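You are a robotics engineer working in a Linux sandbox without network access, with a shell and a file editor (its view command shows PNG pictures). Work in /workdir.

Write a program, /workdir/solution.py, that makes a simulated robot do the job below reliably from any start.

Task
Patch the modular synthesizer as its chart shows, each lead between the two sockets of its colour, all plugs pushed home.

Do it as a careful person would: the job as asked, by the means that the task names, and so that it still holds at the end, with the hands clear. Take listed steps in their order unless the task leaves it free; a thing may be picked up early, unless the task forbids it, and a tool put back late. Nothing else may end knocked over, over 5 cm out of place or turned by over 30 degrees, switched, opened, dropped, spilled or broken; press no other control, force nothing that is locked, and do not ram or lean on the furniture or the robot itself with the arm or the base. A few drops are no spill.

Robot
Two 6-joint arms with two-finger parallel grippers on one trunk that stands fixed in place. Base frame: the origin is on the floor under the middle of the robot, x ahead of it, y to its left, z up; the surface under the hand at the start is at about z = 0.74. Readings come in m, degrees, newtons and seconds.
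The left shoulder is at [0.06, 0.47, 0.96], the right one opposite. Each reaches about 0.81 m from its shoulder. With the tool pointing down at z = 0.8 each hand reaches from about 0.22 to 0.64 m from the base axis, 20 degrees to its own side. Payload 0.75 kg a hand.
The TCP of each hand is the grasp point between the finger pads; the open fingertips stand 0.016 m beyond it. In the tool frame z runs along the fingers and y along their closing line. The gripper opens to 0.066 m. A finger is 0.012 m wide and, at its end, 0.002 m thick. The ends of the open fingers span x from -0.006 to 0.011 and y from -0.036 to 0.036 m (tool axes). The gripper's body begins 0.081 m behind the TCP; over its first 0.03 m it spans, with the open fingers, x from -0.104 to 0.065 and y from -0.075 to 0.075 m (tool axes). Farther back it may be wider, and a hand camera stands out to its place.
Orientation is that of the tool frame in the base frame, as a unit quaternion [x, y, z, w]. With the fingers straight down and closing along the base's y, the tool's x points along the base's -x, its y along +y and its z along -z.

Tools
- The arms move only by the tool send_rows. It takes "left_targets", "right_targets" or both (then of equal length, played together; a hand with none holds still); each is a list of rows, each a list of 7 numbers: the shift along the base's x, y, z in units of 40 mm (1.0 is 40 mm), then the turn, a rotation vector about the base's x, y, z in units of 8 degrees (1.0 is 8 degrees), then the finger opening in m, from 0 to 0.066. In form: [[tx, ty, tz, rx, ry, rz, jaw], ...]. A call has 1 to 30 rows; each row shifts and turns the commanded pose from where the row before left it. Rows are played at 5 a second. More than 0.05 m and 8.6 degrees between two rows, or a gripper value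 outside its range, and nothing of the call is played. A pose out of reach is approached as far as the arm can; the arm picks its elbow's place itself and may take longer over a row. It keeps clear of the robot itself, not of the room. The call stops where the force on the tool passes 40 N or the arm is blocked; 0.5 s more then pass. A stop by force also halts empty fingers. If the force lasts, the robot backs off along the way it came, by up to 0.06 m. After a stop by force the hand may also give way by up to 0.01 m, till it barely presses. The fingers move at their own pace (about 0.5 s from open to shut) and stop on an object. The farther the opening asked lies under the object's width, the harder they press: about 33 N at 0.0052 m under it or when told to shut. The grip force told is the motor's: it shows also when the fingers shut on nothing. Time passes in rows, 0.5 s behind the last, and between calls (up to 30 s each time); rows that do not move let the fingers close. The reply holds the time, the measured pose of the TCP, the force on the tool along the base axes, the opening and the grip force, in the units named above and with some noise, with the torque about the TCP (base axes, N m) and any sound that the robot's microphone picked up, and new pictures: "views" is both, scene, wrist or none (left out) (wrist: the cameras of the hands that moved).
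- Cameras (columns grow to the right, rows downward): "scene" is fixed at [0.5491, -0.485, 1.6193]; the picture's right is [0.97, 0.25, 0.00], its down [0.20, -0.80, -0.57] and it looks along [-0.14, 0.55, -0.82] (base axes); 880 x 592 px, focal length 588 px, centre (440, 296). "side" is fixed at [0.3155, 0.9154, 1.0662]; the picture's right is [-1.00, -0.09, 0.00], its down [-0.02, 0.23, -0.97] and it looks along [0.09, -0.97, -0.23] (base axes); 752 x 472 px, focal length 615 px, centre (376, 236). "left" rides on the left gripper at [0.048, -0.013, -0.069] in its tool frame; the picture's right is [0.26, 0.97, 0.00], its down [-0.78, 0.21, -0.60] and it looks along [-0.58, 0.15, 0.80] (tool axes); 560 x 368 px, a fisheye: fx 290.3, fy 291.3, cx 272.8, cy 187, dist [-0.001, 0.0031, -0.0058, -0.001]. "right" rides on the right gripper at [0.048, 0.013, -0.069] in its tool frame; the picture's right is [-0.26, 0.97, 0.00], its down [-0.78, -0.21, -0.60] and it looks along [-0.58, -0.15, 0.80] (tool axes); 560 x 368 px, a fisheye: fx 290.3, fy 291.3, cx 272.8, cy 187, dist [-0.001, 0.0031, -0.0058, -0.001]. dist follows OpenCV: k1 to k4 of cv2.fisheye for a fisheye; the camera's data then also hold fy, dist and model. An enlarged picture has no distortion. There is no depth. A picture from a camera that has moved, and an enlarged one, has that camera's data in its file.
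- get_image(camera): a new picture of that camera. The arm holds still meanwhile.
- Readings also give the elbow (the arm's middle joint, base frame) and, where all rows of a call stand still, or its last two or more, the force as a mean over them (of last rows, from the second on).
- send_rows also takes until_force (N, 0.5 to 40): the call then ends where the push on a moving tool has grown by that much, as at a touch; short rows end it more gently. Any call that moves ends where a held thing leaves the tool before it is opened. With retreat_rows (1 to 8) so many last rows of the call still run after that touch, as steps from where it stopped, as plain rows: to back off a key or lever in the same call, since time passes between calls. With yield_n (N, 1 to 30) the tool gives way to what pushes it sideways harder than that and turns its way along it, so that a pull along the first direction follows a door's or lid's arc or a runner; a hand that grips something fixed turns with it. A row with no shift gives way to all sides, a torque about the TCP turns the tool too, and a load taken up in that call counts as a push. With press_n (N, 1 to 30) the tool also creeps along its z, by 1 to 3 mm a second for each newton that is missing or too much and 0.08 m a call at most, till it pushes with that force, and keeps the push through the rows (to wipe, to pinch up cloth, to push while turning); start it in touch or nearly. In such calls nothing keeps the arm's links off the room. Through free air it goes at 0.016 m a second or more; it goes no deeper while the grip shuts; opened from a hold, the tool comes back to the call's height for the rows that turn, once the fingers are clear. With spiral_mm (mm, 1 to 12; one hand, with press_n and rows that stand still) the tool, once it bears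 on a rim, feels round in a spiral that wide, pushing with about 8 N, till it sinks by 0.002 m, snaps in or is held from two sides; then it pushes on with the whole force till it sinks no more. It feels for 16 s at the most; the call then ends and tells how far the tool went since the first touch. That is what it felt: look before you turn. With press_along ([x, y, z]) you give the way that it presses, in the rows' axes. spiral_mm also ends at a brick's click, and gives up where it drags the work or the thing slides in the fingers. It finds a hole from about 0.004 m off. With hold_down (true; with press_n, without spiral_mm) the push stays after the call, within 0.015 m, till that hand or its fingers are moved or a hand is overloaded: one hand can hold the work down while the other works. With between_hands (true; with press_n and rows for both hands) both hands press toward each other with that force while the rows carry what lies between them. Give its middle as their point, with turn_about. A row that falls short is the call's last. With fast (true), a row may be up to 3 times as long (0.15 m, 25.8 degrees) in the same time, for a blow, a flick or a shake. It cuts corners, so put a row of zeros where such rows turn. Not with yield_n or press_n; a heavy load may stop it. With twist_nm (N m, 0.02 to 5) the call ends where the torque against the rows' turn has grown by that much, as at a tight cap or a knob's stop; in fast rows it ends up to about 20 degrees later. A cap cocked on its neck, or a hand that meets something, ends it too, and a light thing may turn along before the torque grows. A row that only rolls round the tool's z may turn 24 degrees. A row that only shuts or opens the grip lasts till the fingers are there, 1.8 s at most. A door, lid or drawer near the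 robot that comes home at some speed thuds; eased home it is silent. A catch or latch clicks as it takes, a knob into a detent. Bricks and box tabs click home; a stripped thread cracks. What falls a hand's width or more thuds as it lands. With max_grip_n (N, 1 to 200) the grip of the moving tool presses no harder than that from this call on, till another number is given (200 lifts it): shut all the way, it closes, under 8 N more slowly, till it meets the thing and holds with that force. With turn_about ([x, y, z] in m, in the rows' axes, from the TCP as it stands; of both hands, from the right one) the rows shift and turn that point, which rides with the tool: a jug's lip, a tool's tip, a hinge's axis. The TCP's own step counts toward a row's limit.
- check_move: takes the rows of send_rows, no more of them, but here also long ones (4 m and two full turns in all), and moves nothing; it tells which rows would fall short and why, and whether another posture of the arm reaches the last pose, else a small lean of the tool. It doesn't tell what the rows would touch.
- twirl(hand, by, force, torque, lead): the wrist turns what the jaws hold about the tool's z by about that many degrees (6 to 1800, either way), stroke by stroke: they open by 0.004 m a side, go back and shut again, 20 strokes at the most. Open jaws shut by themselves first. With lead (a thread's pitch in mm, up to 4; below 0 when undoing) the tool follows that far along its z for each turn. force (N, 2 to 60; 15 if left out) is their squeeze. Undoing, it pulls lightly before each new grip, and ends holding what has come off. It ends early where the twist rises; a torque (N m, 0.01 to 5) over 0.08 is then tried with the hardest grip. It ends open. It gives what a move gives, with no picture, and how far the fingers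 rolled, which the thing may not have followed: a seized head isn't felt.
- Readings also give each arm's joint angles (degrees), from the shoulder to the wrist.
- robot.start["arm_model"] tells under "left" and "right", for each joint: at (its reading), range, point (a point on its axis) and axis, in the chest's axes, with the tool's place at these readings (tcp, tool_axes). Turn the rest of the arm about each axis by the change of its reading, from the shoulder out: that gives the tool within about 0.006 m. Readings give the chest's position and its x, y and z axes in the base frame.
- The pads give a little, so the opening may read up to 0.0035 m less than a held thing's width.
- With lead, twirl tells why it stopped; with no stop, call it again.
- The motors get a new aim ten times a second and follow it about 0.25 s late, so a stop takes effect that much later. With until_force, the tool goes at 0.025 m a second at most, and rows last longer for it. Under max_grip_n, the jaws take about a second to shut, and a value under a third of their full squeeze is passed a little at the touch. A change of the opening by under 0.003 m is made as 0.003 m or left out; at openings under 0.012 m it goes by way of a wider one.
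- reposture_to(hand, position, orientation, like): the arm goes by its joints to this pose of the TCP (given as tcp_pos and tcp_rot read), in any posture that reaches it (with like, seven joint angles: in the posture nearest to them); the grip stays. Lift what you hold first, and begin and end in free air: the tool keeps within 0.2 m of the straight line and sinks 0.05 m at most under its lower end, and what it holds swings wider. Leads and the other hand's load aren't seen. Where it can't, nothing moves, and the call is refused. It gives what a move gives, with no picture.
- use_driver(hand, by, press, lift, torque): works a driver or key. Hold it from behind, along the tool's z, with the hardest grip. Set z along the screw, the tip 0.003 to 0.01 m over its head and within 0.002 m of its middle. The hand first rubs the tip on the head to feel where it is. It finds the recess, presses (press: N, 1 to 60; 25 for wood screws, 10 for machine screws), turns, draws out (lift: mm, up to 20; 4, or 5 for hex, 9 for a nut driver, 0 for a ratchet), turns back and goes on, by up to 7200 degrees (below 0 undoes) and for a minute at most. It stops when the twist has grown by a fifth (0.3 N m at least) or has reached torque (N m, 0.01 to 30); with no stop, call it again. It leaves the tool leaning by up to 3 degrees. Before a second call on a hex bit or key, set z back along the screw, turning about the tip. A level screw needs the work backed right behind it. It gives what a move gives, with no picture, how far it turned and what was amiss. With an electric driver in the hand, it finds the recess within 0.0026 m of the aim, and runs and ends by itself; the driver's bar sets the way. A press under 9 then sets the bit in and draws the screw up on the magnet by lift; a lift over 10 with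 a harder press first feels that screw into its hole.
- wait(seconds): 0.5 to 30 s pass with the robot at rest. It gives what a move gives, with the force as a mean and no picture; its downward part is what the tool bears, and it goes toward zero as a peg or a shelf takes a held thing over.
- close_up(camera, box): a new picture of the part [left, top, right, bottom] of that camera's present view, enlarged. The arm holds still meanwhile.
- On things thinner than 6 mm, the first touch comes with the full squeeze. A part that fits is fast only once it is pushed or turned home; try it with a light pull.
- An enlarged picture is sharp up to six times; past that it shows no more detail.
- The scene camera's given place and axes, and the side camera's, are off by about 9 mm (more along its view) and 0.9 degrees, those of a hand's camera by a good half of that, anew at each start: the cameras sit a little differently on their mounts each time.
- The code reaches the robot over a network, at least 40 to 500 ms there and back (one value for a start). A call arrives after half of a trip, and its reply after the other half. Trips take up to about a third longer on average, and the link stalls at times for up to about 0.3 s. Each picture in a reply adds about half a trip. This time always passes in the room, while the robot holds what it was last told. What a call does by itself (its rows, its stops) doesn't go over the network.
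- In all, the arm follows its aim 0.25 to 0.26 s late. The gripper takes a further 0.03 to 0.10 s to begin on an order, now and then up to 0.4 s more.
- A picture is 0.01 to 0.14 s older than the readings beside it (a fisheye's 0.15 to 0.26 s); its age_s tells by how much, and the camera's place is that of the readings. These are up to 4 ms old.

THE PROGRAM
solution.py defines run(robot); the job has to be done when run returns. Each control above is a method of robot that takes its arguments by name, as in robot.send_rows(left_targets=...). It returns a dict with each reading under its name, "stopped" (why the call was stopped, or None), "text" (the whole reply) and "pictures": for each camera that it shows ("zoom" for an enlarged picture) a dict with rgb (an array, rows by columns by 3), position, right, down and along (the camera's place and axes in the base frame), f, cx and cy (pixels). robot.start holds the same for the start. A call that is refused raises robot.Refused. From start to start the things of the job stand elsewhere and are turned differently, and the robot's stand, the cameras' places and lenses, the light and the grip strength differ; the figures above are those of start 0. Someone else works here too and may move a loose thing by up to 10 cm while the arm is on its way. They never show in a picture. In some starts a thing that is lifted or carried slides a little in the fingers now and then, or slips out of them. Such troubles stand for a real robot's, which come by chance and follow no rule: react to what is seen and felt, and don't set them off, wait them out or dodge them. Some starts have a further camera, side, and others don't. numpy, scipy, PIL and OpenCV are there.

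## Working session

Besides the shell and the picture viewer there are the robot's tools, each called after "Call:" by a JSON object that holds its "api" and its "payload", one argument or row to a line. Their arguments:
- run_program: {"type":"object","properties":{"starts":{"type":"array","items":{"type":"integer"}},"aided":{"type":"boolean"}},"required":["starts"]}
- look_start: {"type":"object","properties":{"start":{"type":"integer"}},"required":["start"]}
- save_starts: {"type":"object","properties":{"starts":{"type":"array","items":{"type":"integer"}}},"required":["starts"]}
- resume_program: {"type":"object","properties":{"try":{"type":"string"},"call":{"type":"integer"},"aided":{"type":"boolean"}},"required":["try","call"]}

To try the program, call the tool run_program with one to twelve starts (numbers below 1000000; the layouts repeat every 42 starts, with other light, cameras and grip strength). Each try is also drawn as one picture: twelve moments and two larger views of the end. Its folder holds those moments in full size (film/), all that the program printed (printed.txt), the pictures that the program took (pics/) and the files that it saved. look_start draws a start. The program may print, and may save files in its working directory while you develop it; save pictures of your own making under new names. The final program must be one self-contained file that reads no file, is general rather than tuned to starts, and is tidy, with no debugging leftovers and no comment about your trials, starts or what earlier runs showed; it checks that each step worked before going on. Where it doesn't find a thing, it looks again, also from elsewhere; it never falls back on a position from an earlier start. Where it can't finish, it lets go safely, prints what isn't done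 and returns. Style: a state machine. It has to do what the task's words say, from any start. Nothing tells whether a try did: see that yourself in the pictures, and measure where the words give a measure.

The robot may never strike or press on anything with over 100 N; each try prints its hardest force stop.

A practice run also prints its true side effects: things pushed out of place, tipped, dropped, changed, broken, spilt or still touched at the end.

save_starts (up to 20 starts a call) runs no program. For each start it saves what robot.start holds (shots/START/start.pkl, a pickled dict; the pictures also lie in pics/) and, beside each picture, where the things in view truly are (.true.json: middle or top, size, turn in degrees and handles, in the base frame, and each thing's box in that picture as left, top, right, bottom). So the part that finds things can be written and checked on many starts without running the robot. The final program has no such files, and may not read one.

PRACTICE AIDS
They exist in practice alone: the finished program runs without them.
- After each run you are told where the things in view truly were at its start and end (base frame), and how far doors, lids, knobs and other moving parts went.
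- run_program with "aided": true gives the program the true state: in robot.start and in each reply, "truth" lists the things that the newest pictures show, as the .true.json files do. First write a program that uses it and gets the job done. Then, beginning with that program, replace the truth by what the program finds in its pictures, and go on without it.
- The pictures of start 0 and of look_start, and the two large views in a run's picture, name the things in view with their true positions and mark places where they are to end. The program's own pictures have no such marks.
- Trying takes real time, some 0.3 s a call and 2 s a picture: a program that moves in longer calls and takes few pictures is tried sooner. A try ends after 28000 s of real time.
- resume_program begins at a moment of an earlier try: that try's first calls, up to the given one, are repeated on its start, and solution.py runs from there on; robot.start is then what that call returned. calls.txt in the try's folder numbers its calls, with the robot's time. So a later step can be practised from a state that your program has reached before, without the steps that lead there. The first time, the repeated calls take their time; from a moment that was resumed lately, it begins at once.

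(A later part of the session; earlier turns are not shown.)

```bash
cd /workdir && cat src/i_plans.py
```

```text
HOVER = 0.085
SAFE_X = 0.31  # a lead hangs no nearer than this, so that it would fall on the table
GRIP_SPOT = {"pin": 0.018, "barrel": -0.02}  # along the plug
PICK_OPENING = {"pin": 0.018, "barrel": 0.025}
LEANS = vec(24, 27, 30, 34, 38, 42)
CATCH_LEAN, CANT = 30, 15.5  # a hanging plug is caught at this lean or more, and from this far aside


def grip_on(part, lean):
    """A plug held by its pin or its barrel, in the tool frame; `lean` is the angle of its axis from the tool's z toward x."""
    depth = 0.007 + (part == "barrel") * 0.003 * np.cos(np.radians(lean))
    return Pose(vec(FINGER_X, 0, FINGER_TIP) - np.multiply.outer(depth, UP), rot_y(np.radians(lean))).ahead(-GRIP_SPOT[part])


def off_the_ground(goal, plug, part):
    """A tool's goal at a lying plug, drawn back so that the fingertips stay above what the plug lies on."""
    corners = [(FINGER_X + x, y * (PICK_OPENING[part] / 2 + 0.001), FINGER_TIP) for x in (-0.006, 0.006) for y in (-1, 1)]
    ground = min(plug.ahead(-BARREL_LENGTH / 2).p[2] - BARREL_RADIUS, plug.ahead(PIN_LENGTH).p[2] - TIP_RADIUS)
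    return goal.ahead(-over(ground + 0.0005 - goal.spread(np.array(corners))[..., 2].min(-1)) / np.maximum(-goal.z[..., 2], 0.3))


def swivelled(held, degrees):
    """A held plug after it has turned between the fingers."""
    return nudged(Pose(np.zeros(3), np.eye(3)), vec(0, 0, 0, 0, math.radians(degrees), 0), vec(FINGER_X, 0, FINGER_TIP - 0.008)) @ held


def following(goal, expected, seen):
    """A tool's goal at an expected plug, moved along to where the plug is seen."""
    spin = turn_onto(expected.z, seen.z)
    return Pose(seen.p + spin @ (goal.p - expected.p), spin @ goal.R)


def catching(hand, plug, lean):
    """A tool's pose at a hanging plug's barrel, canted so that the cord passes between a finger and the gripper's body."""
    spot = GRIP_SPOT["barrel"]
    canted = Pose(plug.ahead(spot).p, plug.R @ rot_x(math.radians(CANT * SIDE[hand.name]))).ahead(-spot)
    return canted @ grip_on("barrel", lean).inverse()


def before(goal, plug, back):
    """A catching tool's pose drawn back and up from the hanging plug, which takes it away from the cord."""
    return goal.shifted(back * (plug.R[..., 0] + 0.6 * UP))


def near_any(points, spots, reach):
    """How many of the spots lie near each point, counting less with distance."""
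    return sum(ramp(length(points - spot), reach, 0) for spot in spots)


def lean_of(held):
    return np.degrees(np.arctan2(held.z[..., 0], held.z[..., 2]))


def effort(hand, q):
    """Dislike of a posture for its distance from the present one and from a relaxed wrist."""
    return length(q - hand.q) + 0.7 * length(q[..., 3:] - (0, 1.1, 0))


def wrenching(plug, way):
    """Dislike of a cord that leads off this way from a held plug, for how it would turn the plug in the fingers."""
    return 2 * np.abs((way * plug.R[..., 0]).sum(-1)) + 3 * over((way * plug.z).sum(-1) + 0.3)


def tool_axes(heading, tilt, roll):
    return tool(heading, tilt) @ rot_z(np.radians(roll))


def bearing(hand, point):
    return heading_of(point - hand.arm.shoulder)


def within_reach(hand, pose):
    """The pose, drawn in toward the shoulder as far as the arm needs."""
    poses = pose.shifted(np.linspace(0, 0.25, 26)[:, None] * unit((hand.arm.shoulder - pose.p) * (1, 1, 0)))
    return pose.shifted(poses.p[hand.arm.strain(hand.arm.posture(poses), 8).argmin()] - pose.p)


def plan_view(hand, target, distance, turned=0, tilt=0, roll=0):
    """A reachable pose, tilted further if need be, from which the hand's camera sees the target beyond its fingertips."""
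    for tilt in range(tilt, 60, 5):
        axes = tool_axes(bearing(hand, target) + turned, tilt, roll)
        pose = Pose(target - axes @ (distance * unit(vec(-0.2, 0, 1)) + hand.mount.p), axes)
        if hand.arm.strain(hand.arm.posture(pose), 10) == 0:
            return pose
    return None


def plan_pick(room, sight, hand, plug, part):
    """The tool's pose for taking a lying plug by its pin or barrel, with the plan's faults and dislike."""
    heading, tilt, spot = heading_of(plug.z), degrees_between(-UP, plug.z), GRIP_SPOT[part]
    sweep = plane_points(Pose((FINGER_X, 0, FINGER_TIP - 0.004), np.eye(3)), 0.006, 0.016, 0.003).reshape(-1, 3)

    def goals(rows):
        way, lean, cant, skew = np.where(rows[..., 0] < 0, -1, 1), rows[..., 1], rows[..., 2], rows[..., 3]
        frame = Pose(plug.ahead(spot).p, tool_axes(heading + skew, tilt, cant + 90 * (1 + way))).ahead(-spot)
        return frame @ grip_on(part, way * (90 - lean)).inverse()

    def cost(rows):
        deep = goals(rows)
        goal, faults = off_the_ground(deep, plug, part), 0
        for back in (0.055, 0):
            q = hand.arm.posture(goal.ahead(-back))
            spheres = body(hand, q, PICK_OPENING[part])
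            faults = faults + 2 * hand.arm.strain(q, 12) + room.faults(without_fingers(spheres), 0.012)
        shallowness = 1000 * length(goal.p - deep.p)
        faults = faults + lack(room.gap(spheres), -0.003) + 4 * over(shallowness - 4)
        awkwardness = (((rows[:, 1:] - (5, 0, 0)) / (20, 15, 8)) ** 2).sum(1)
        awkwardness += (part == "pin") * (rows[:, 0] >= 0) * 0.5 * over(rows[:, 1] - 20)  # the barrel would be hard to get at
        return faults, 0.3 * effort(hand, q) + 0.5 * shallowness + awkwardness + 30 * sight.clutter(goal.spread(sweep)).mean(-1)

    best, faults, dislike = minimise(cost, (-1, -35, -35, -22), (1, 45, 35, 22), count=300)
    return goals(best), faults, dislike


def plan_pass(planner, giver, taker, lean, tried):
    """Poses of both tools at which the taker can grip the free part of the giver's plug, and the plan's faults.

    The taker grips a barrel at the given lean, with the cord leaving on the side away from its camera.
    Its wrist keeps away from the places that were tried in vain.
    """
    room, anchor = planner.room, planner.anchor

    def goals(rows):
        frames = [Pose(rows[..., :3], tool_axes(rows[..., 3], rows[..., 4], rows[..., k])) for k in (5, 6)]
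        grip = grip_on("barrel", lean) if giver.hold == "pin" else grip_on("pin", np.sign(rows[..., 7]) * 70 + 40 * rows[..., 7])
        return frames[0] @ giver.held.inverse(), frames[1] @ grip.inverse(), frames[1]

    def cost(rows):
        give, take, plug = goals(rows)
        q = {giver: giver.arm.posture(give), taker: taker.arm.posture(take)}
        giving, taking = body(giver, q[giver]), body(taker, q[taker], 0.028)
        faults = sum(hand.arm.strain(q[hand]) + hand.arm.strain(hand.arm.posture(pose.ahead(-0.055)), 8)
                     for hand, pose in ((giver, give), (taker, take)))
        faults += room.faults(giving, 0.02) + room.faults(taking, 0.02)
        faults += lack(gap_between(without_fingers(giving), taking), 0.02) + lack(gap_between(giving, without_fingers(taking)), 0.02)
        view = beads((take @ taker.mount).p, plug.ahead(-BARREL_LENGTH / 2).p, 6, 0.004)
        faults += lack(gap_between(view, giving if giver.hold == "pin" else without_fingers(giving)), 0.006)
        dislike = effort(giver, q[giver]) + 0.5 * effort(taker, q[taker]) + 0.25 * lack(gap_between(giving, taking), 0.006)
        dislike += 4 * near_any(take.ahead(-Arm.HAND).p, tried, 0.15)
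        if anchor:
            slack, way = cord_slack(plug, anchor), unit(cord_end(anchor) - cord_end(plug))
            faults += lack(slack, 0.025)
            dislike += 0.03 * lack(-slack, -0.07) + wrenching(give @ giver.held, way)
            cord = beads(cord_end(plug), np.broadcast_to(cord_end(anchor), plug.p.shape), 8, 0.002)
        else:
            spot, way = hanging_spot(plug), -UP
            cord = beads(cord_end(plug), spot - PIN_LENGTH * UP, 8, 0.01)
            faults += 0.5 * room.faults(cord, 0.03) + lack(spot[:, 0], SAFE_X) + drooping(plug)
        dislike += 0.1 * sum(lack(gap_between(cord, without_fingers(spheres)), 0.005) for spheres in (giving, taking))
        if giver.hold == "pin":
            faults += 40 * over(0.3 + (way * plug.R[..., 0]).sum(-1)) + 0.3 * wrapping(plug, cord_end(anchor))
        else:
            dislike += 2 * np.abs((give.R[..., 1] * unit(view[0][:, 0] - view[0][:, -1])).sum(-1)) + ((np.abs(rows[:, 7]) - 0.6) / 0.5) ** 2
        return faults, dislike

    low, high = (anchor.p - (0.22, 0.22, -0.08), anchor.p + (0.1, 0.22, 0.28)) if anchor else ((0.22, -0.3, 1.05), (0.5, 0.3, 1.3))
    best, faults, _ = minimise(cost, (*low, -200, 0, -200, -200, -1), (*high, 200, 140, 200, 200, 1), count=1000, rounds=8)
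    return *goals(best)[:2], faults


def plan_catch(planner, holder, catcher, lean, onward, tried):
    """The holder's pose, the plug that hangs from it (turned as it is to be caught), and the plan's faults.

    The catcher's posture is to be near the one that it goes on to, its wrist away from the places tried in vain.
    """
    room = planner.room

    def goals(rows):
        plug = Pose(rows[..., :3], tool_axes(rows[..., 3], rows[..., 4], rows[..., 5]))
        return plug @ holder.held.inverse(), Pose(hanging_spot(plug), tool(rows[..., 6]))

    def cost(rows):
        hold, hanging = goals(rows)
        q = holder.arm.posture(hold)
        holding, cord = body(holder, q), beads(cord_end(hold @ holder.held), hanging.ahead(PIN_LENGTH).p, 10, 0.005)
        faults = holder.arm.strain(q, 12) + room.faults(holding, 0.03) + room.faults(cord, 0.035) + lack(room.arch_gap(cord), 0.06)
        faults += lack(hanging.p[:, 0], SAFE_X - 0.01) + lack(gap_between(cord, without_fingers(holding)), 0.01)
        for back, beyond in ((0.1, 0), (0, 0.02), (0, 0)):
            catch = before(catching(catcher, hanging, lean), hanging, back).shifted(beyond * unit(hanging.p - catcher.arm.shoulder))
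            q_catch = catcher.arm.posture(catch)
            spheres = body(catcher, q_catch, OPEN)
            faults += catcher.arm.strain(q_catch) + room.faults(spheres, 0.03) + lack(gap_between(holding, spheres), 0.04)
        dislike = effort(holder, q) + length(q_catch - onward) + 3 * (hanging.p[:, 2] - PANEL_Z)
        return faults, dislike + 4 * near_any(catch.ahead(-Arm.HAND).p, tried, 0.15)

    ahead = bearing(catcher, room.panel.p)
    best, faults, _ = minimise(cost, (0.22, -0.35, 1.05, -200, 80, -200, ahead - 120), (0.58, 0.35, 1.35, 200, 140, 200, ahead + 120),
                               count=1000, rounds=8)
    return *goals(best), faults


def over_socket(panel, socket, heading, height):
    """A plug upright over a socket, the front of its barrel at that height."""
    return Pose(panel.world(SOCKETS[socket]) + height * UP, tool(heading, 0))


class Seating:
    """How well a hand can put a plug into a socket, for arrays of grips and of the tool's headings."""

    def __init__(self, room, hand, socket, held=None, heading=None, aside=0):
        self.panel, self.spot, self.crowdings = room.panel, room.panel.world(SOCKETS[socket]), {}
        self.too_steep = 0 if held else 50 * (LEANS[:, None] < CATCH_LEAN)
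        held = held or grip_on("barrel", LEANS[:, None])
        self.heading = bearing(hand, self.spot) + np.arange(-120, 121, 8) if heading is None else heading
        home = over_socket(room.panel, socket, self.heading, 0) @ held.inverse()
        self.postures = [hand.arm.posture(pose) for pose in (home.shifted(HOVER * UP + aside), home)]
        self.spheres = body(hand, self.postures[1], 0.014)
        self.faults = sum(hand.arm.strain(q, 12) for q in self.postures) + lack(room.gap(without_fingers(self.spheres)), 0.008)
        self.awkwardness = ((lean_of(held) - 24) / 7) ** 2 + 0.5 * length(self.postures[1][..., 3:] - (0, 1.1, 0))

    def crowding(self, pair):
        """How much a cord over that pair of sockets is in the way; it may catch on the camera above all."""
        if pair not in self.crowdings:
            lens = self.spheres[0][..., CAMERA_SPHERE, :]
            gaps, view = (fence_gaps(self.panel, spheres, [pair], ARCH_HALF, ARCH_HEIGHT)
                          for spheres in (self.spheres, beads(lens, self.spot, 5, 0.0)))
            self.crowdings[pair] = (0.5 * lack(gaps[..., CAMERA_SPHERE], 0.012) + 0.07 * lack(gaps[..., CAMERA_SPHERE], 0.04)
                                    + 0.2 * lack(gaps[..., :FINGER_SPHERES].min(-1), 0.005)
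                                    + 0.1 * lack(gaps.min(-1), 0.012) + 0.15 * lack(view.min(-1), 0.005))
        return self.crowdings[pair]

    def dislike(self, arches, far_end=None):
        """Dislike among these cords, with the lead's own cord going to a far end that should not lie behind the hand."""
        dislike = self.awkwardness + sum(self.crowding(pair) for pair in arches)
        if far_end is None:
            return dislike + self.too_steep
        way = far_end - self.spot
        return dislike + 10 * over(0.3 - np.cos(np.radians(self.heading) - np.arctan2(way[..., 1], way[..., 0])))

    def cost(self, arches, far_end=None):
        return 2 * self.faults + self.dislike(arches, far_end)


def plan_order(room, hands, pairs):
    """All ways to go on with these pairs of sockets, as (cost of all that is left, pair, hand, sockets in order)."""
    seatings = {(hand, socket): Seating(room, hand, socket) for hand in hands for pair in pairs for socket in pair}

    @functools.lru_cache(None)
    def ways(left):
        arches, found = room.arches() + [pair for pair in pairs if pair not in left], []
        for pair, hand in itertools.product(left, hands):
            later = min((way[0] for way in ways(left - {pair})), default=0)
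            for first, second in (pair, pair[::-1]):
                if second not in room.seated:
                    cost = seatings[hand, second].cost(arches, room.panel.world(SOCKETS[first])).min()
                    cost += 0 if first in room.seated else seatings[hand, first].cost(arches).min()
                    found.append((later + cost, pair, hand, (first, second)))
        return found

    return ways(frozenset(pairs))


def plan_descent(room, socket, retries):
    """How far beside its socket a plug goes down, so that it takes no patched cord down with it."""
    asides = np.array([radius * compass(angle) for radius in (0, 0.012, 0.024) for angle in range(0, 360, 15)])
    tips = room.panel.world(SOCKETS[socket]) + asides + 0.02 * UP
    column = beads(tips, tips + HOVER * UP, 5, BARREL_RADIUS)
    dislike = 3 * lack(room.gap(column), 0.008) + lack(room.arch_gap(column), 0.025) + 150 * length(asides)
    return asides[(dislike + CHANCE.uniform(0, 10 * retries, len(asides))).argmin()]


def plan_insertion(planner, hand, helper, socket, aside, shunned):
    """The heading for the inserting tool and, where the helper holds the lead's other plug, its place meanwhile."""
    room, spot = planner.room, planner.room.panel.world(SOCKETS[socket])

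    def waiting(rows):
        return Pose(spot + rows[..., 1:4], tool_axes(rows[..., 4], rows[..., 5], rows[..., 6]))

    def cost(rows):
        seating = Seating(room, hand, socket, hand.held, rows[:, 0], aside)
        faults, dislike = seating.faults, sum(4 * ramp(np.abs(rows[:, 0] - heading), 25, 0) for heading in shunned)
        if not helper.hold:
            return faults, dislike + seating.dislike(room.arches(), planner.anchor.p)
        wait = waiting(rows)
        q_wait, plug = helper.arm.posture(wait), wait @ helper.held
        faults = faults + helper.arm.strain(q_wait) + 0.3 * lack(plug.p[:, 0], SAFE_X - 0.04)
        for q in seating.postures:
            faults = faults + planner.faults({hand: q, helper: q_wait}, [helper], margin=0.03, plugs_clear=[helper])
        dislike = dislike + 0.7 * effort(helper, q_wait) + 0.05 * lack(cord_end(plug)[:, 2], PANEL_Z + 0.12)
        dislike = dislike + wrenching(plug, unit(spot + 0.1 * UP - cord_end(plug)))
        return faults, dislike + seating.dislike(room.arches(), cord_end(plug))

    ahead, across = bearing(hand, spot), bearing(helper, spot)
    best, faults, _ = minimise(cost, (ahead - 120, -0.27, -0.27, 0.06, across - 90, -10, -120),
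                               (ahead + 120, 0.2, 0.27, 0.28, across + 90, 110, 120), count=800, rounds=8)
    return best[0], waiting(best), faults
```

```bash
cd /workdir && cat src/j_work.py
```

```text
class Lead:
    """A lead of the chart, and how the work on it stands."""

    def __init__(self, colour, pair):
        self.colour, self.pair = colour, tuple(sorted(pair))
        self.sockets = self.pair  # in the order in which they are to be filled
        self.ways = {}  # for each hand as the inserter: the cost and the order of the sockets
        self.inserter = None
        self.last_seen = None
        self.decoys = []  # places where a plug seemed to lie but could not be taken
        self.heading, self.shunned = None, []  # the inserting tool's heading, and those tried at this socket
        self.tried = []  # places at which the plug did not get from one hand to the other
        self.standing = None  # the panel's pose as the inserter sees it, while a plug stands in its socket
        self.setbacks, self.streak = 0, 0  # in all, and since it was last picked up or a plug went home


class Worker:
    """Moving, looking and gripping, as the states of the job use them."""

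    def __init__(self, robot):
        self.rig = Rig(robot)
        self.hands = self.rig.hands
        self.room = Room()
        self.planner = Planner(self.hands, self.room)
        self.lead = None

    def other(self, hand):
        return self.hands[self.hands[0] is hand]

    def travel(self, goals, speed=1.0):
        """Bring one or both tools to their poses by a clear route."""
        routes, faults = self.planner.routes({hand: hand.arm.posture(pose) for hand, pose in goals.items()})
        note("travel", faults) if faults > 3 else None
        if faults > 20:
            raise Setback("there is no clear route")
        self.rig.follow(routes, speed)
        for hand, goal in goals.items():
            if hand.pose.gap(goal)[0] > 0.025:
                raise Setback(f"the {hand.name} hand did not arrive")

    def park(self, *hands):
        goals = {hand: Pose((0.33, 0.33 * SIDE[hand.name], 1.02), tool(0, 5)) for hand in hands}
        if any(hand.pose.gap(goal)[0] > 0.03 for hand, goal in goals.items()):
            self.travel(goals)

    def sight(self, hand, point, radius, floor=0.0):
        other = self.other(hand)
        return Sight(self.rig.look(hand, point, radius), hand, self.lead.colour, other if other.hold else None, floor)

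    def see(self, hand, guess, reach, depth, swing=20):
        """The likeliest plug near a guess and its merit, from a new picture."""
        return self.sight(hand, guess.ahead(-BARREL_LENGTH / 2).p, reach + 0.035).find(guess, reach, depth, swing)

    def see_held(self, hand, holder):
        """The plug in the other hand, however it has turned there."""
        sight, found = self.sight(hand, holder.plug.ahead(-0.005).p, 0.07), []
        for swing in (0, 35, -35, 70, -70, 100, -100):
            plug, merit = sight.find(holder.pose @ swivelled(holder.held, swing), 0.022, 0.025, 25)
            found.append((merit - 0.1 * (swing != 0), plug))
            if merit > SEEN:
                break
        merit, plug = max(found, key=lambda entry: entry[0])
        if merit < GLIMPSED:
            raise Setback(f"the plug in the {holder.name} hand cannot be seen")
        return plug

    def inspect(self, hand, sight=None):
        """Measure how the held plug sits in the fingers. With no picture given, it may have turned far."""
        sigma, swings = ((0.001, 0.0005, 0.002, 1, 4), [0]) if sight else ((0.002, 0.0007, 0.003, 2, 6), [0, 18, -18, 36, -36])
        sight, found = sight or self.sight(hand, hand.plug.ahead(-0.01).p, 0.045), []
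        for swing in swings:
            plug, merit = sight.settle(hand.pose @ swivelled(hand.held, swing), vec(*sigma))
            found.append((merit - 0.09 * (swing != 0), hand.pose.inverse() @ plug))
            if merit > SEEN:
                break
        merit, held = max(found, key=lambda entry: entry[0])
        hand.held = hand.held.toward(plug_pose(held.p, held.z, (0, 1, 0)), ramp(merit, -0.1, 0.15))
        note("held", hand.name, hand.held.p * 1e3, lean_of(hand.held), f"{merit:.2f}", hand.width * 1e3)

    def watch(self, hand, plug):
        """Wait till a hanging plug has stopped swinging, and tell where it hangs."""
        seen = []
        for _ in range(14):
            found, merit = self.see(hand, plug, 0.025, 0.025)
            if merit < GLIMPSED:
                raise Setback("the hanging plug is out of sight")
            seen = seen[-2:] + [found]
            places = np.array([found.ahead(GRIP_SPOT["barrel"]).p for found in seen])
            plug = plug_pose(places.mean(0), sum(found.z for found in seen)).ahead(-GRIP_SPOT["barrel"])
            note("watch", (places[-1] - places.mean(0)) @ hand.eye.R * 1e3, f"{merit:.2f}")
            if len(seen) == 3 and length(places - places.mean(0)).max() < 0.002:
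                break
            self.rig.wait(CHANCE.uniform(3, 5))
        return plug

    def take(self, hand, plug, part, aim, stops=()):
        """Close in on a plug, look by look, and grip that part of it; aim(plug) is the tool's pose for the grip."""
        seen, spot = plug, GRIP_SPOT[part]
        for back in (*stops, 0, 0, 0):
            self.rig.go(hand, aim(plug).ahead(-back))
            found, merit = self.see(hand, seen, 0.01 + back / 4, 0.012 + back / 5)
            if merit < SEEN and back > 0.03:
                raise Setback(f"the {self.lead.colour} plug is not where it was expected")
            if merit > GLIMPSED:
                seen = found
                plug = seen if back else plug.shifted(seen.ahead(spot).p - plug.ahead(spot).p)
            miss = np.abs(aim(plug).local(hand.pose.p))
            note("take", back * 1e3, aim(plug).local(hand.pose.p) * 1e3, f"{merit:.2f}")
            if back == 0 and np.all(miss < (0.002, 0.003, 0.0018)):
                break
        else:
            self.rig.go(hand, hand.pose)
            if np.any(miss > (0.005, 0.006, 0.004)):
                raise Setback(f"the {hand.name} hand does not get at the {part}")
        held = hand.pose.inverse() @ seen.ahead(spot)
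        self.rig.grip(hand, 0, rows=2)
        low, high = (0.0038, 0.0075) if part == "pin" else (0.0105, 0.0145)
        note("width", hand.width * 1e3)
        if not low < hand.width < high:
            raise Setback(f"the {hand.name} hand missed the {part}")
        hand.hold, hand.held = part, plug_pose(held.p * (1, 0, 1), held.z * (1, 0, 1), (0, 1, 0)).ahead(-spot)

    def let_go(self, hand, back=0.055):
        hand.hold = None
        self.rig.grip(hand, 0.026)
        self.rig.go(hand, within_reach(hand, hand.pose.ahead(-back)))

    def pass_plug(self, giver, taker, lean=None):
        """Let the taker grip the free part of the plug that the giver holds, and the giver let go."""
        part = "barrel" if giver.hold == "pin" else "pin"
        self.inspect(giver)
        for _ in range(3):
            give, take, faults = plan_pass(self.planner, giver, taker, lean, self.lead.tried)
            if faults > 20 and part == "barrel":
                give, take, faults = plan_pass(self.planner, giver, taker, 80, self.lead.tried)
            self.lead.tried.append(take.ahead(-Arm.HAND).p)
            note("pass", faults, (give @ giver.held).p * 1e3, (give @ giver.held).z)
            if faults > 30:
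                raise Setback("there is no room to pass the plug")
            taker.jaw = 0.028
            self.travel({giver: give, taker: take.ahead(-0.055)}, 0.8)
            plug = self.see_held(taker, giver)
            turned = (lean_of(giver.pose.inverse() @ plug) - lean_of(giver.held) + 180) % 360 - 180
            note("seen off by", (plug.p - giver.plug.p) * 1e3, turned)
            if abs(turned) < 15:
                self.take(taker, plug, part, functools.partial(following, take, give @ giver.held), (0.02,))
                self.lead.tried = []
                self.let_go(giver)
                self.inspect(taker)
                return
            giver.held = swivelled(giver.held, turned)
        raise Setback("the plug keeps turning in the fingers")

    def sight_socket(self, hand, panel, socket):
        """Look at the held plug and the rings around it; returns the panel's pose and the tip's place from the socket."""
        sight = self.sight(hand, hand.plug.p, 0.06, panel.world(SOCKETS[socket])[2] - 0.001)
        self.inspect(hand, sight)
        sight.floor = 0.0
        free = [other for other in SOCKETS if other not in self.room.seated]
        traced, rings = trace_rings(sight, panel, free, [hand.plug], hand.plug.ahead(PIN_LENGTH).p)
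        panel = traced if rings > 0.3 else panel
        tip = hand.plug.ahead(PIN_LENGTH).p - panel.world(SOCKETS[socket])
        note("tip", tip * 1e3, "rings", rings, "panel", (panel.world(SOCKETS[socket]) - self.room.panel.world(SOCKETS[socket])) * 1e3)
        return panel, tip, rings

    def cord_at_pin(self, hand):
        """Whether another lead's cord lies at the held plug's pin, where the barrel would trap it; rings look like a white one."""
        sight = self.sight(hand, hand.plug.p, 0.03)
        patch = plane_points(plug_pose(hand.plug.ahead(0.006).p, sight.eye - hand.plug.p, hand.plug.z), 0.007, 0.005, 0.001)
        note("cord at pin", f"{sight.clutter(patch, 'white').mean():.2f}")
        return sight.clutter(patch, "white").mean() > 0.22

    def climb(self, hand, way):
        """Lift a hand this way from among the cords, step by step; where one catches on it, go back, turn and try again."""
        start = hand.pose
        for twist in (0, 25, -25, 50, -50):
            low = Pose(start.p, rot_z(math.radians(twist)) @ start.R)
            steps = [within_reach(hand, low.shifted(part * way)) for part in np.linspace(0, 1, 2 + int(norm(way) / 0.03))]
            if twist:
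                self.rig.go(hand, start, steps[0])
            for step in steps[1:]:
                self.rig.go(hand, step)
                note("climb", twist, (step.p - hand.pose.p) * 1e3) if hand.pose.gap(step)[0] > 0.005 else None
                if hand.pose.gap(step)[0] > 0.01:
                    break
            else:
                return
        raise Setback(f"the {hand.name} hand is caught in a cord")
```

```bash
cd /workdir && cat src/k_job.py; cat devlog.py; cat dev.py
```

```text
LEAD_PATIENCE, JOB_PATIENCE = 16, 45  # setbacks after which a lead, or the whole job, is given up


class Job(Worker):
    """The state machine: each state is a method that does one step and returns the next state.

    One hand, the helper, holds a lead up by the pin of one plug. The other, the inserter, catches the hanging
    plug by its barrel and pushes it home, then takes the second plug from the helper and pushes that home.
    """

    def __init__(self, robot):
        super().__init__(robot)
        self.refusal = robot.Refused
        self.surveyed = False
        self.leads = []
        self.proud = []  # sockets whose plugs would not go home
        self.setbacks = 0

    def run(self, state=None):
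        state = state or self.calibrate
        while state:
            try:
                state = self.step(state)
            except (Setback, self.refusal) as setback:
                print(f"{state.__name__}: {setback}")
                state = self.recover

    def step(self, state):
        return state()

    def open_sockets(self, lead=None):
        return [socket for socket in (lead or self.lead).sockets if socket not in self.room.seated]

    def calibrate(self):
        """Find where each hand's camera truly sits, from its view of its own fingertips."""
        self.park(*self.hands)
        for hand in self.hands:
            views = []
            for opening in (OPEN, 0.03):
                self.rig.grip(hand, opening)
                self.rig.wait(0.5)
                views.append((self.rig.picture(hand, (110, 40, 450, 340)), hand.pose, hand.width))
            hand.lens_shift, merit = camera_offset(views)
            hand.gains = white_balance(views[0][0].rgb)
            note("lens", hand.lens_shift * 1e3, f"{merit:.2f}", hand.gains)
            self.rig.grip(hand, OPEN)
        return self.survey

    def survey(self):
        """Look at the panel from several sides: that gives its place and the errors of the joints' readings."""
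        target, views = vec(0.43, -0.04, PANEL_Z), []
        panel, count = find_rings(self.rig.overview(target, 0.3))
        note("overview", count, panel.p * 1e3)
        target[:2] = panel.p[:2] if count >= 12 else target[:2]
        for hand in self.hands[::-1]:
            wanted = len(views) + 4
            for turned, tilt, roll in ((0, 15, 0), (-45, 20, 20), (45, 20, -20), (0, 40, 0), (-25, 30, -15), (25, 30, 15), (0, 25, 0)):
                pose = plan_view(hand, target, 0.26, turned, tilt, roll)
                if pose and len(views) < wanted:
                    self.travel({hand: pose})
                    panel, count = find_rings(self.rig.picture(hand, (40, 0, 520, 280)))
                    note("view", hand.name, turned, tilt, count)
                    if count >= 9 and not views:
                        target = panel.p
                    if count >= 14:
                        views.append((hand, hand.q - hand.offsets, hand.pose.inverse() @ panel))
                        self.room.panel = solve_offsets(views, self.hands)
                        target = self.room.panel.p
            self.park(hand)
            if len(views) < wanted - 2:
                raise Setback(f"the {hand.name} camera does not find the sockets")
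        note("survey", self.room.panel.p * 1e3, heading_of(self.room.panel.R[:, 0]), *[np.degrees(h.offsets) for h in self.hands])
        self.surveyed = True
        return self.decide

    def read_chart(self):
        """Read which sockets each colour joins; a reading counts if it finds every colour on just two."""
        target = self.room.panel.p + (0.28, 0.04, 0.04)
        for (distance, part, tilt), hand in itertools.product(((0.38, 0.5, 40), (0.34, 0.2, 45), (0.42, 0.8, 50)), self.hands):
            pose = plan_view(hand, target, distance, -part * bearing(hand, target), tilt)
            if not pose:
                continue
            self.travel({hand: pose})
            camera = self.rig.picture(hand, (60, 0, 500, 300))
            self.park(hand)
            chart, merit = find_chart(camera, hand.gains, self.room.panel)
            marked = read_dots(camera, chart)
            note("chart", f"{merit:.2f}", chart.p * 1e3, marked)
            if merit > 0.3:
                self.room.chart, target = chart, chart.p
                if "unclear" not in marked and all(len(pair) == 2 for pair in marked.values()):
                    self.leads = [Lead(colour, pair) for colour, pair in marked.items()]
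                    return self.decide
        raise Setback("the chart cannot be read")

    def choose_lead(self):
        """Choose the next lead so that the patched cords will be least in the way of those that follow."""
        leads = {lead.pair: lead for lead in self.leads if self.open_sockets(lead) and lead.setbacks < LEAD_PATIENCE}
        if not leads:
            return self.finish
        ways = plan_order(self.room, self.hands, list(leads))
        ways.sort(key=lambda way: way[0] + 2 * leads[way[1]].setbacks + 20 * len(self.open_sockets(leads[way[1]])))
        lead = self.lead = leads[ways[0][1]]
        lead.ways = {hand: (cost, sockets) for cost, pair, hand, sockets in ways[::-1] if pair == lead.pair}
        seated = [socket for socket in lead.pair if socket in self.room.seated]
        self.planner.anchor = over_socket(self.room.panel, seated[0], 0, 0) if seated else None
        return self.pick

    def decide(self):
        """Choose the next step from what is known and what the hands hold."""
        lead, anchor, holding = self.lead, self.planner.anchor, any(hand.hold for hand in self.hands)
        if self.setbacks >= JOB_PATIENCE:
            return self.lay_down if holding else self.finish
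        if lead and lead.standing:
            return self.push_home if lead.inserter.hold or self.rig.snapped else self.regrip
        if not holding:
            return self.survey if not self.surveyed else self.choose_lead if self.leads else self.read_chart
        if lead.setbacks >= LEAD_PATIENCE or not self.surveyed or (lead.streak >= 4 and not anchor):
            return self.lay_down
        helper = self.other(lead.inserter)
        if lead.inserter.hold and (helper.hold or anchor) and self.grip_serves():
            return self.insert
        return self.hand_back if not helper.hold else self.hand_over if anchor else self.catch

    def best_seating(self, held=None):
        """The least cost of filling the next socket with this grip or any, and the lean and the posture that go with it."""
        anchor = self.planner.anchor
        seating = Seating(self.room, self.lead.inserter, self.open_sockets()[0], held)
        costs = seating.cost(self.room.arches(), anchor and anchor.p)
        best = np.unravel_index(costs.argmin(), costs.shape)
        return costs[best], lean_of(held) if held else LEANS[best[0]], seating.postures[0][best]

    def grip_serves(self):
        hand = self.lead.inserter
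        fingertips = hand.held.local(vec(FINGER_X, 0, FINGER_TIP))
        return (hand.hold == "barrel" and 12 < lean_of(hand.held) < 50 and -0.024 < fingertips[2] < -0.0045
                and self.best_seating(hand.held)[0] < self.best_seating()[0] + 10)

    def loose_plugs(self, sight):
        """The plugs that lie on the table or the panel and have not proved decoys, with their merits."""
        found = [entry for floor in (TABLE_Z, PANEL_Z)[:1 + (self.lead.setbacks > 0)] for entry in sight.lying(floor + BARREL_RADIUS)]
        return [(plug, merit) for plug, merit in found if not self.room.hides(plug.p, sight.eye)
                and self.room.gap(beads(plug.p, plug.ahead(-PLUG_BACK).p, 3, 0.0)) < 0.025]

    def find_lead(self):
        """Look for the lead's loose plugs: where they were last seen, then all round the box and on it."""
        lead, spots = self.lead, [(x, side * 0.25) for x in (-0.11, 0.02, 0.15) for side in (1, -1)]
        spots += [(-0.16, 0), (0, 0), (0.18, 0)] + [(x, side * 0.4) for x in (-0.08, 0.08) for side in (1, -1)]
        places = [self.room.panel.world(vec(x, y, TABLE_Z - PANEL_Z)) for x, y in spots]
        places = [(place, True) for place in ([] if lead.last_seen is None else [lead.last_seen]) + places]
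        while places:
            place, roughly = places.pop(0)
            hand = min(self.hands, key=lambda hand: norm(place - hand.arm.shoulder))
            pose = plan_view(hand, place, 0.29, *CHANCE.uniform(-12, 12, 1) * min(lead.setbacks, 3))
            if not pose:
                continue
            hand.jaw = OPEN
            self.park(self.other(hand))
            self.travel({hand: pose})
            camera = self.rig.picture(hand, (40, 0, 520, 300))
            for other in self.leads:
                if other.last_seen is None and other is not lead:
                    other.last_seen = next((plug.p for plug, _ in self.loose_plugs(Sight(camera, hand, other.colour))), None)
            sight = Sight(camera, hand, lead.colour)
            found = [(plug, merit) for plug, merit in self.loose_plugs(sight) if near_any(plug.p, lead.decoys, 0.03) < 1.5][:2]
            note("lying", *[np.r_[plug.p * 1e3, heading_of(plug.z), merit * 100] for plug, merit in found])
            if found and roughly and norm(found[0][0].p - place) > 0.1:
                places.insert(0, (found[0][0].p, False))
            elif found:
                return sight, found
        lead.decoys = []
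        raise Setback(f"the {lead.colour} lead is nowhere to be seen")

    def pick(self):
        """Lift the lead by one plug: the helper takes a pin, or else the inserter a barrel."""
        lead, plans, (sight, found) = self.lead, [], self.find_lead()
        for (plug, merit), hand, part in itertools.product(found, self.hands, ("pin", "barrel")):
            goal, faults, dislike = plan_pick(self.room, sight, hand, plug, part)
            inserter = hand if part == "barrel" else self.other(hand)
            dislike += 2 * faults + 5 * over(0.8 - merit) + 3 * (part == "barrel") + 4 * near_any(plug.p, lead.decoys, 0.03)
            if faults < 15:
                plans.append((dislike + lead.ways[inserter][0], inserter, hand, part, plug, goal, faults))
        if not plans:
            lead.decoys += [plug.p for plug, _ in found]
            raise Setback(f"the {lead.colour} lead lies out of reach")
        _, lead.inserter, hand, part, plug, goal, faults = min(plans, key=lambda plan: plan[0])
        lead.sockets, lead.last_seen = lead.ways[lead.inserter][1], plug.p
        lead.decoys.append(plug.p)
        note("pick", hand.name, part, faults, "inserter", lead.inserter.name, lead.sockets)
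        self.park(self.other(hand))
        hand.jaw = PICK_OPENING[part]
        self.travel({hand: goal.ahead(-0.055)})
        self.take(hand, plug, part, lambda seen: off_the_ground(following(goal, plug, seen), seen, part), (0.055, 0.02))
        lead.streak, lead.decoys, lead.tried = 0, [], []
        self.rig.go(hand, within_reach(hand, hand.pose.shifted(0.05 * UP)))
        if not self.planner.anchor:
            self.rig.go(hand, within_reach(hand, hand.pose.shifted(vec(over(SAFE_X - hand.pose.p[0]), 0, 0.27))), speed=0.7)
        self.inspect(hand)
        return self.decide

    def hand_back(self):
        """The inserter holds the plug at an angle that does not serve: the helper takes it by the pin."""
        self.pass_plug(self.lead.inserter, self.other(self.lead.inserter))
        return self.decide

    def hand_over(self):
        """The inserter takes the second plug from the helper, at the lean that its socket asks for."""
        self.pass_plug(self.other(self.lead.inserter), self.lead.inserter, self.best_seating()[1])
        return self.decide

    def hang_lead(self):
        """Bring the hands to where the inserter faces the hanging plug; if it holds that plug, it lets it hang."""
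        lead, catcher, holder = self.lead, self.lead.inserter, self.other(self.lead.inserter)
        _, lean, onward = self.best_seating()
        hold, plug, faults = plan_catch(self.planner, holder, catcher, lean, onward, lead.tried)
        note("catch", faults, hold.p * 1e3, plug.p * 1e3, heading_of(-plug.R[:, 0]), lean)
        goal = catching(catcher, plug, lean)
        lead.tried.append(goal.ahead(-Arm.HAND).p)
        catcher.jaw = catcher.jaw if catcher.hold else OPEN
        self.travel({catcher: before(goal, plug, 0.1), holder: hold}, 0.6)
        if catcher.hold:
            self.rig.go(catcher, before(goal, plug, 0.025))
            catcher.hold = None
            self.rig.grip(catcher, OPEN)
            self.rig.go(catcher, before(goal, plug, 0.1))
        return plug, goal

    def catch(self):
        """The inserter takes the hanging plug by its barrel, at the lean that its socket asks for."""
        hand, (expected, goal) = self.lead.inserter, self.hang_lead()

        def aim(seen):
            """The hand keeps its cant to the upright cord, however the plug itself tilts to the side."""
            across, spot = expected.R[:, 1], GRIP_SPOT["barrel"]
            return following(goal, expected, plug_pose(seen.ahead(spot).p, seen.z - (seen.z @ across) * across).ahead(-spot))

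        self.rig.wait(4)
        plug, merit = self.see(hand, expected, 0.06, 0.05, 30)
        note("hanging off by", (plug.p - expected.p) * 1e3, plug.z, f"{merit:.2f}")
        if merit < SEEN:
            raise Setback("the hanging plug cannot be seen")
        self.rig.go(hand, before(aim(plug), expected, 0.04))
        self.take(hand, self.watch(hand, plug), "barrel", aim)
        self.rig.go(hand, before(hand.pose, expected, 0.1))
        self.inspect(hand)
        if not self.grip_serves():
            raise Setback("the plug sits askew in the fingers")
        self.lead.tried = []
        return self.decide

    def lay_down(self):
        """Put the lead down, to begin afresh with it or to leave it."""
        if all(hand.hold for hand in self.hands):
            with contextlib.suppress(Setback):
                self.hang_lead()
        hand, *others = sorted((hand for hand in self.hands if hand.hold), key=lambda hand: hand is self.lead.inserter)
        with contextlib.suppress(Setback):
            for other in others:
                self.let_go(other)
            self.park(self.other(hand))
            if not self.planner.anchor:
                spot = vec(0.4, self.room.panel.p[1] + 0.26 * SIDE[hand.name], TABLE_Z + 0.06)
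                high = Pose(spot + 0.28 * UP, tool(bearing(hand, spot), 10))
                beyond = (spot - hanging_spot(high @ hand.held)) * (1, 1, 0) + (0.1, 0, 0)
                self.travel({hand: within_reach(hand, high.shifted(beyond))}, 0.6)
                self.rig.go(hand, Pose(spot, high.R), speed=0.6)
            drops = -np.arange(0, 0.3, 0.005)[:, None] * UP
            plug, q = hand.plug.shifted(drops), hand.arm.posture(hand.pose.shifted(drops))
            gaps = np.minimum(self.room.gap(body(hand, q)), self.room.gap(beads(plug.ahead(PIN_LENGTH).p, plug.ahead(-PLUG_BACK).p, 3, 0.007)))
            self.rig.go(hand, hand.pose.shifted(drops[np.argmax((gaps < 0.008) | (hand.arm.strain(q, 8) > 0))]))
        self.lead.last_seen = hand.plug.p
        self.let_go(hand)
        return self.decide

    def insert(self):
        """Carry the plug to its socket, and down beside it past the other cords; the helper comes along with the other plug."""
        lead, socket, panel = self.lead, self.open_sockets()[0], self.room.panel
        hand, helper, aside = lead.inserter, self.other(lead.inserter), plan_descent(self.room, socket, len(lead.shunned))
        lead.heading, waiting, faults = plan_insertion(self.planner, hand, helper, socket, aside, lead.shunned)
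        lead.shunned.append(lead.heading)
        note("insert", socket, faults, "heading", lead.heading, (waiting.p - panel.world(SOCKETS[socket])) * 1e3, "aside", aside * 1e3)
        if not helper.hold:
            self.park(helper)
        hover = over_socket(panel, socket, lead.heading, HOVER).shifted(aside)
        self.travel({hand: hover @ hand.held.inverse()} | ({helper: waiting} if helper.hold else {}), 0.8)
        self.inspect(hand)
        if not self.grip_serves():
            raise Setback("the plug has shifted in the fingers")
        self.rig.go(hand, hover.ahead(HOVER - PIN_LENGTH - 0.018) @ hand.held.inverse())
        self.rig.snapped = False
        return self.find_hole

    def find_hole(self):
        """Lower the pin onto the socket by sight; where it lands on the rim, lift it and aim again."""
        lead, socket, panel = self.lead, self.open_sockets()[0], self.room.panel
        hand, aside, most_rings = lead.inserter, np.zeros(3), 0

        def aim(height):
            return over_socket(panel, socket, lead.heading, PIN_LENGTH + height).shifted(aside) @ hand.held.inverse()

        for attempt in range(8):
            for height in (0.018, 0.01) if attempt == 0 else (0.01,):
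                self.rig.go(hand, hand.pose.shifted(over(aim(0.004).p[2] - hand.pose.p[2]) * UP), aim(height))
                panel, tip, rings = self.sight_socket(hand, panel, socket)
                most_rings = max(most_rings, rings)
            if most_rings < 0.3:
                self.surveyed = bool(self.room.seated) or lead.streak == 0
                raise Setback("the socket cannot be seen")
            self.rig.go(hand, aim(0.003), aim(-0.005), speed=0.3)
            for _ in range(4):
                above = tip[2]
                panel, tip, _ = self.sight_socket(hand, panel, socket)
                if norm(tip[:2]) > (0.0035 if tip[2] < -0.002 else 0.0017) or tip[2] > above - 0.001:
                    break
                if tip[2] < -0.011:
                    if len(lead.shunned) < 4 and self.cord_at_pin(hand):
                        raise Setback("another cord lies under the plug")
                    lead.standing, lead.streak = panel, 0
                    return self.push_home
                self.rig.go(hand, hand.pose.shifted((-0.016 - tip[2] if tip[2] < -0.003 else -0.005) * UP))
            aside = CHANCE.normal(size=3) * (0.0007, 0.0007, 0) * (attempt > 1)
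        raise Setback("the pin does not find the hole")

    def push_home(self):
        """Push the plug that stands in its socket till it is heard to snap home, and let go."""
        lead, hand, socket = self.lead, self.lead.inserter, self.open_sockets()[0]
        spot = lead.standing.world(SOCKETS[socket])
        upright = hand.pose.shifted((spot - hand.plug.ahead(-0.02).p) * (1, 1, 0))
        for force in (17, 21, 24, 27, 30):
            if not self.rig.snapped and hand.plug.p[2] > spot[2] - 0.004:
                self.rig.push_down(hand, upright.shifted((hand.pose.p - upright.p) * UP), force)
                note("push", force, (hand.plug.p - spot) * 1e3, int(self.rig.snapped))
        self.rig.go(hand, hand.pose)
        self.let_go(hand, 0.03)
        if not self.rig.snapped:
            if lead.streak < 5:
                raise Setback("the plug has not snapped home")
            self.proud.append(socket)
        self.room.seated[socket], lead.standing, lead.shunned, lead.streak = lead.colour, None, [], 0
        self.planner.anchor = over_socket(self.room.panel, socket, 0, 0) if self.open_sockets() else None
        self.climb(hand, -0.1 * hand.pose.z)
        return self.decide

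    def regrip(self):
        """Take the plug that stands in its socket by the barrel again."""
        lead, hand = self.lead, self.lead.inserter
        guess = over_socket(lead.standing, self.open_sockets()[0], lead.heading, 0.006)
        plug, merit = self.sight(hand, guess.p, 0.05, guess.p[2] - 0.007).settle(guess, vec(0.0015, 0.0015, 0.006, 2, 2))
        note("standing", (plug.p - guess.p) * 1e3 + 6 * UP, f"{merit:.2f}")
        if merit < FAINT or lead.streak > 8:
            lead.standing = None
            raise Setback("the plug is no longer in its socket")
        goal = Pose(plug.p, tool(lead.heading)) @ grip_on("barrel", lean_of(hand.held)).inverse()
        self.take(hand, plug, "barrel", functools.partial(following, goal, plug))
        return self.push_home

    def recover(self):
        """Draw back from whatever went wrong, and start again from what the hands hold."""
        self.setbacks += 1
        if self.setbacks > JOB_PATIENCE + 3:
            return self.finish
        if self.lead:
            self.lead.setbacks += 1
            self.lead.streak += 1
        for hand in self.hands:
            with contextlib.suppress(Setback, self.refusal):
                if not hand.hold and hand.jaw < OPEN:
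                    self.let_go(hand, 0.03)
                if hand.pose.p[2] < PANEL_Z + HOVER and not (self.lead and self.lead.standing and hand is self.lead.inserter):
                    self.climb(hand, min(PANEL_Z + HOVER + 0.02 - hand.pose.p[2], 0.07) * UP)
        return self.decide

    def finish(self):
        """Take the hands away, and tell what is not done."""
        for hand in self.hands * 2:
            with contextlib.suppress(Setback, self.refusal):
                if hand.hold:
                    self.let_go(hand)
                self.park(hand)
        undone = [] if self.leads else ["the chart is not read"]
        undone += [f"the {lead.colour} lead is not patched" for lead in self.leads if self.open_sockets(lead)]
        undone += [f"a {self.room.seated[socket]} plug is not home" for socket in self.proud]
        print("Not done: " + "; ".join(undone) if undone else "All leads are patched.")
"dev only: logs every plug fit with an overlay"
import dev, os, copy
from dbg import *
LOG=[]; N=[0]; T0=time.time()
def snapshot(s):
    h=s.hand; return dict(cam=copy.copy(s.camera),hand=NS(name=h.name,pose=h.pose,width=h.width,gains=h.gains,hold=h.hold))
_init=Sight.__init__
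def init(s,camera,hand,colour,other=None,floor=0.0):
    _init(s,camera,hand,colour,other,floor); N[0]+=1; s.n=N[0]; s.depth=0; s.im=bright(camera.rgb[:,:,::-1]).copy(); s.colour=colour
    os.makedirs('ov',exist_ok=True); s.rec=snapshot(s)|dict(colour=colour,calls=[],n=s.n,floor=floor,other=other and NS(pose=other.pose,width=other.width)); flush(s)
def flush(s):
    cv2.imwrite(f'ov/{s.n:03d}.jpg',s.im); pickle.dump(s.rec,open(f'ov/{s.n:03d}.pkl','wb'))
Sight.__init__=init
def wrap(name):
    f=getattr(Sight,name)
    def g(s,*a,**k):
        s.depth+=1
        try: r=f(s,*a,**k)
        finally: s.depth-=1
        if s.depth==0:
            s.rec['calls'].append((name,a,k,r))
            if a and isinstance(a[0],Pose): draw_plug(s.im,s.camera,a[0],(255,120,0))
            for p,m in (r if isinstance(r,list) else [r]): draw_plug(s.im,s.camera,p,(0,255,255) if m>0.3 else (0,0,255))
            cv2.putText(s.im,f'{s.hand.name} {name} '+('' if isinstance(r,list) else f'{r[1]:.2f}'),(5,16+20*len(s.rec['calls'])),0,0.6,(0,255,255),1); flush(s)
        return r
    setattr(Sight,name,g)
for n in('find','settle','lying'): wrap(n)
def peek(s,tag,cams=('scene','side')):
    N[0]+=1; r=s.rig.robot; ims=[]
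    for c,box in(('scene',[180,40,740,560]),('side',[130,0,620,440])):
        if c in r.start['pictures'] and c in cams: ims.append(bright(r.close_up(camera=c,box=box)['pictures']['zoom']['rgb'][:,:,::-1],0.6))
    for k,im in enumerate(ims):
        im=im.copy(); cv2.putText(im,tag,(5,36),0,0.6,(0,255,255),1); os.makedirs('pk',exist_ok=True); cv2.imwrite(f'pk/{N[0]:03d}{"ab"[k]}.jpg',im)
Job.peek=peek

import atexit,glob
class Tap:
    "counts and logs the calls"
    def __init__(s,robot,n=0): s._r=robot; s.n=n; s.start=robot.start; s.Refused=robot.Refused; s.log=[]; atexit.register(s.dump)
    def dump(s): pickle.dump(s.log,open('log.pkl','wb'))
    def __getattr__(s,name):
        f=getattr(s._r,name)
        def g(**k):
            r=f(**k); s.n+=1; s.log.append((s.n,name,k,{a:b for a,b in r.items() if a!='pictures'})); return r
        return g

def checkpoint(j,tag=''):
    r=j.rig.robot; j.rig.robot=None; os.makedirs('cp',exist_ok=True)
    pickle.dump((j,N[0],'side' in r.start['pictures'],tag,CHANCE.bit_generator.state),open(f'cp/{r.n}.pkl','wb')); j.rig.robot=r
def restore(robot,run,n):
    j,N[0],side,tag,CHANCE.bit_generator.state=pickle.load(open(sorted(glob.glob(f'/workdir/runs/{run}*/cp/{n}.pkl'))[-1],'rb'))
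    j.rig.robot=Tap(robot,n); j.rig.robot.start=dict(pictures={'scene':0}|({'side':0} if side else {})); CUR[:]=[j]; return j,getattr(j,tag)
CUR=[]; OPT=dict(peek=(),stop=None)
def fmt(v):
    if isinstance(v,np.ndarray): return '['+' '.join(f'{a:.0f}' if abs(a)>=100 else f'{a:.2f}' if np.abs(v).max()<=1.3 else f'{a:.1f}' for a in v.ravel())+']'
    return f'{v:.1f}' if isinstance(v,(float,np.floating)) else str(v)
def log(line):
    with open('notes.txt','a') as f: f.write(line+'\n')
def note(*a): log(f'   {N[0]:3d} '+' '.join(map(fmt,a)))
dev.note=note
dev.keep=lambda name,obj: pickle.dump(obj,open(name+'.pkl','wb'))
def step(j,state):
    name=state.__name__; r=j.rig.robot
    if name not in('decide','choose_lead'):
        checkpoint(j,name); log(f'{r.n} {name} {j.lead.colour if j.lead else ""} t={max([l[3].get("clock",0) for l in r.log[-4:]],default=0):.0f} real={time.time()-T0:.0f}')
    if OPT['stop'] and OPT['stop'](j,name): return None
    try: nxt=state()
    except Setback as e:
        log(f'!! {r.n} {name}: {e}'); peek(j,f'{r.n} {name} !'); r.dump(); raise
    if name in OPT['peek']: peek(j,f'{r.n} {name}')
    return nxt
Job.step=step
dev.DEV_CHART=[('purple',((2,0),(3,2))),('red',((0,0),(1,1))),('yellow',((0,1),(1,2))),('blue',((0,2),(2,2))),('white',((1,0),(3,1))),('orange',((2,1),(4,2))),('pink',((3,0),(4,1)))]
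dev.JOB_PATIENCE=14
def main(robot,resume=None,**opt):
    OPT.update(opt)
    if resume: j,state=restore(robot,*resume)
    else: j,state=Job(Tap(robot)),None
    try: j.run(state)
    finally:
        j.rig.robot.dump(); print('seated',len(j.room.seated),'setbacks',j.setbacks)
import sys,pickle,time,glob
for f in sorted(glob.glob('/workdir/src/[a-y]_*.py')): exec(compile(open(f).read(),f,'exec'),globals())
np.set_printoptions(suppress=True,precision=4,linewidth=170)
```

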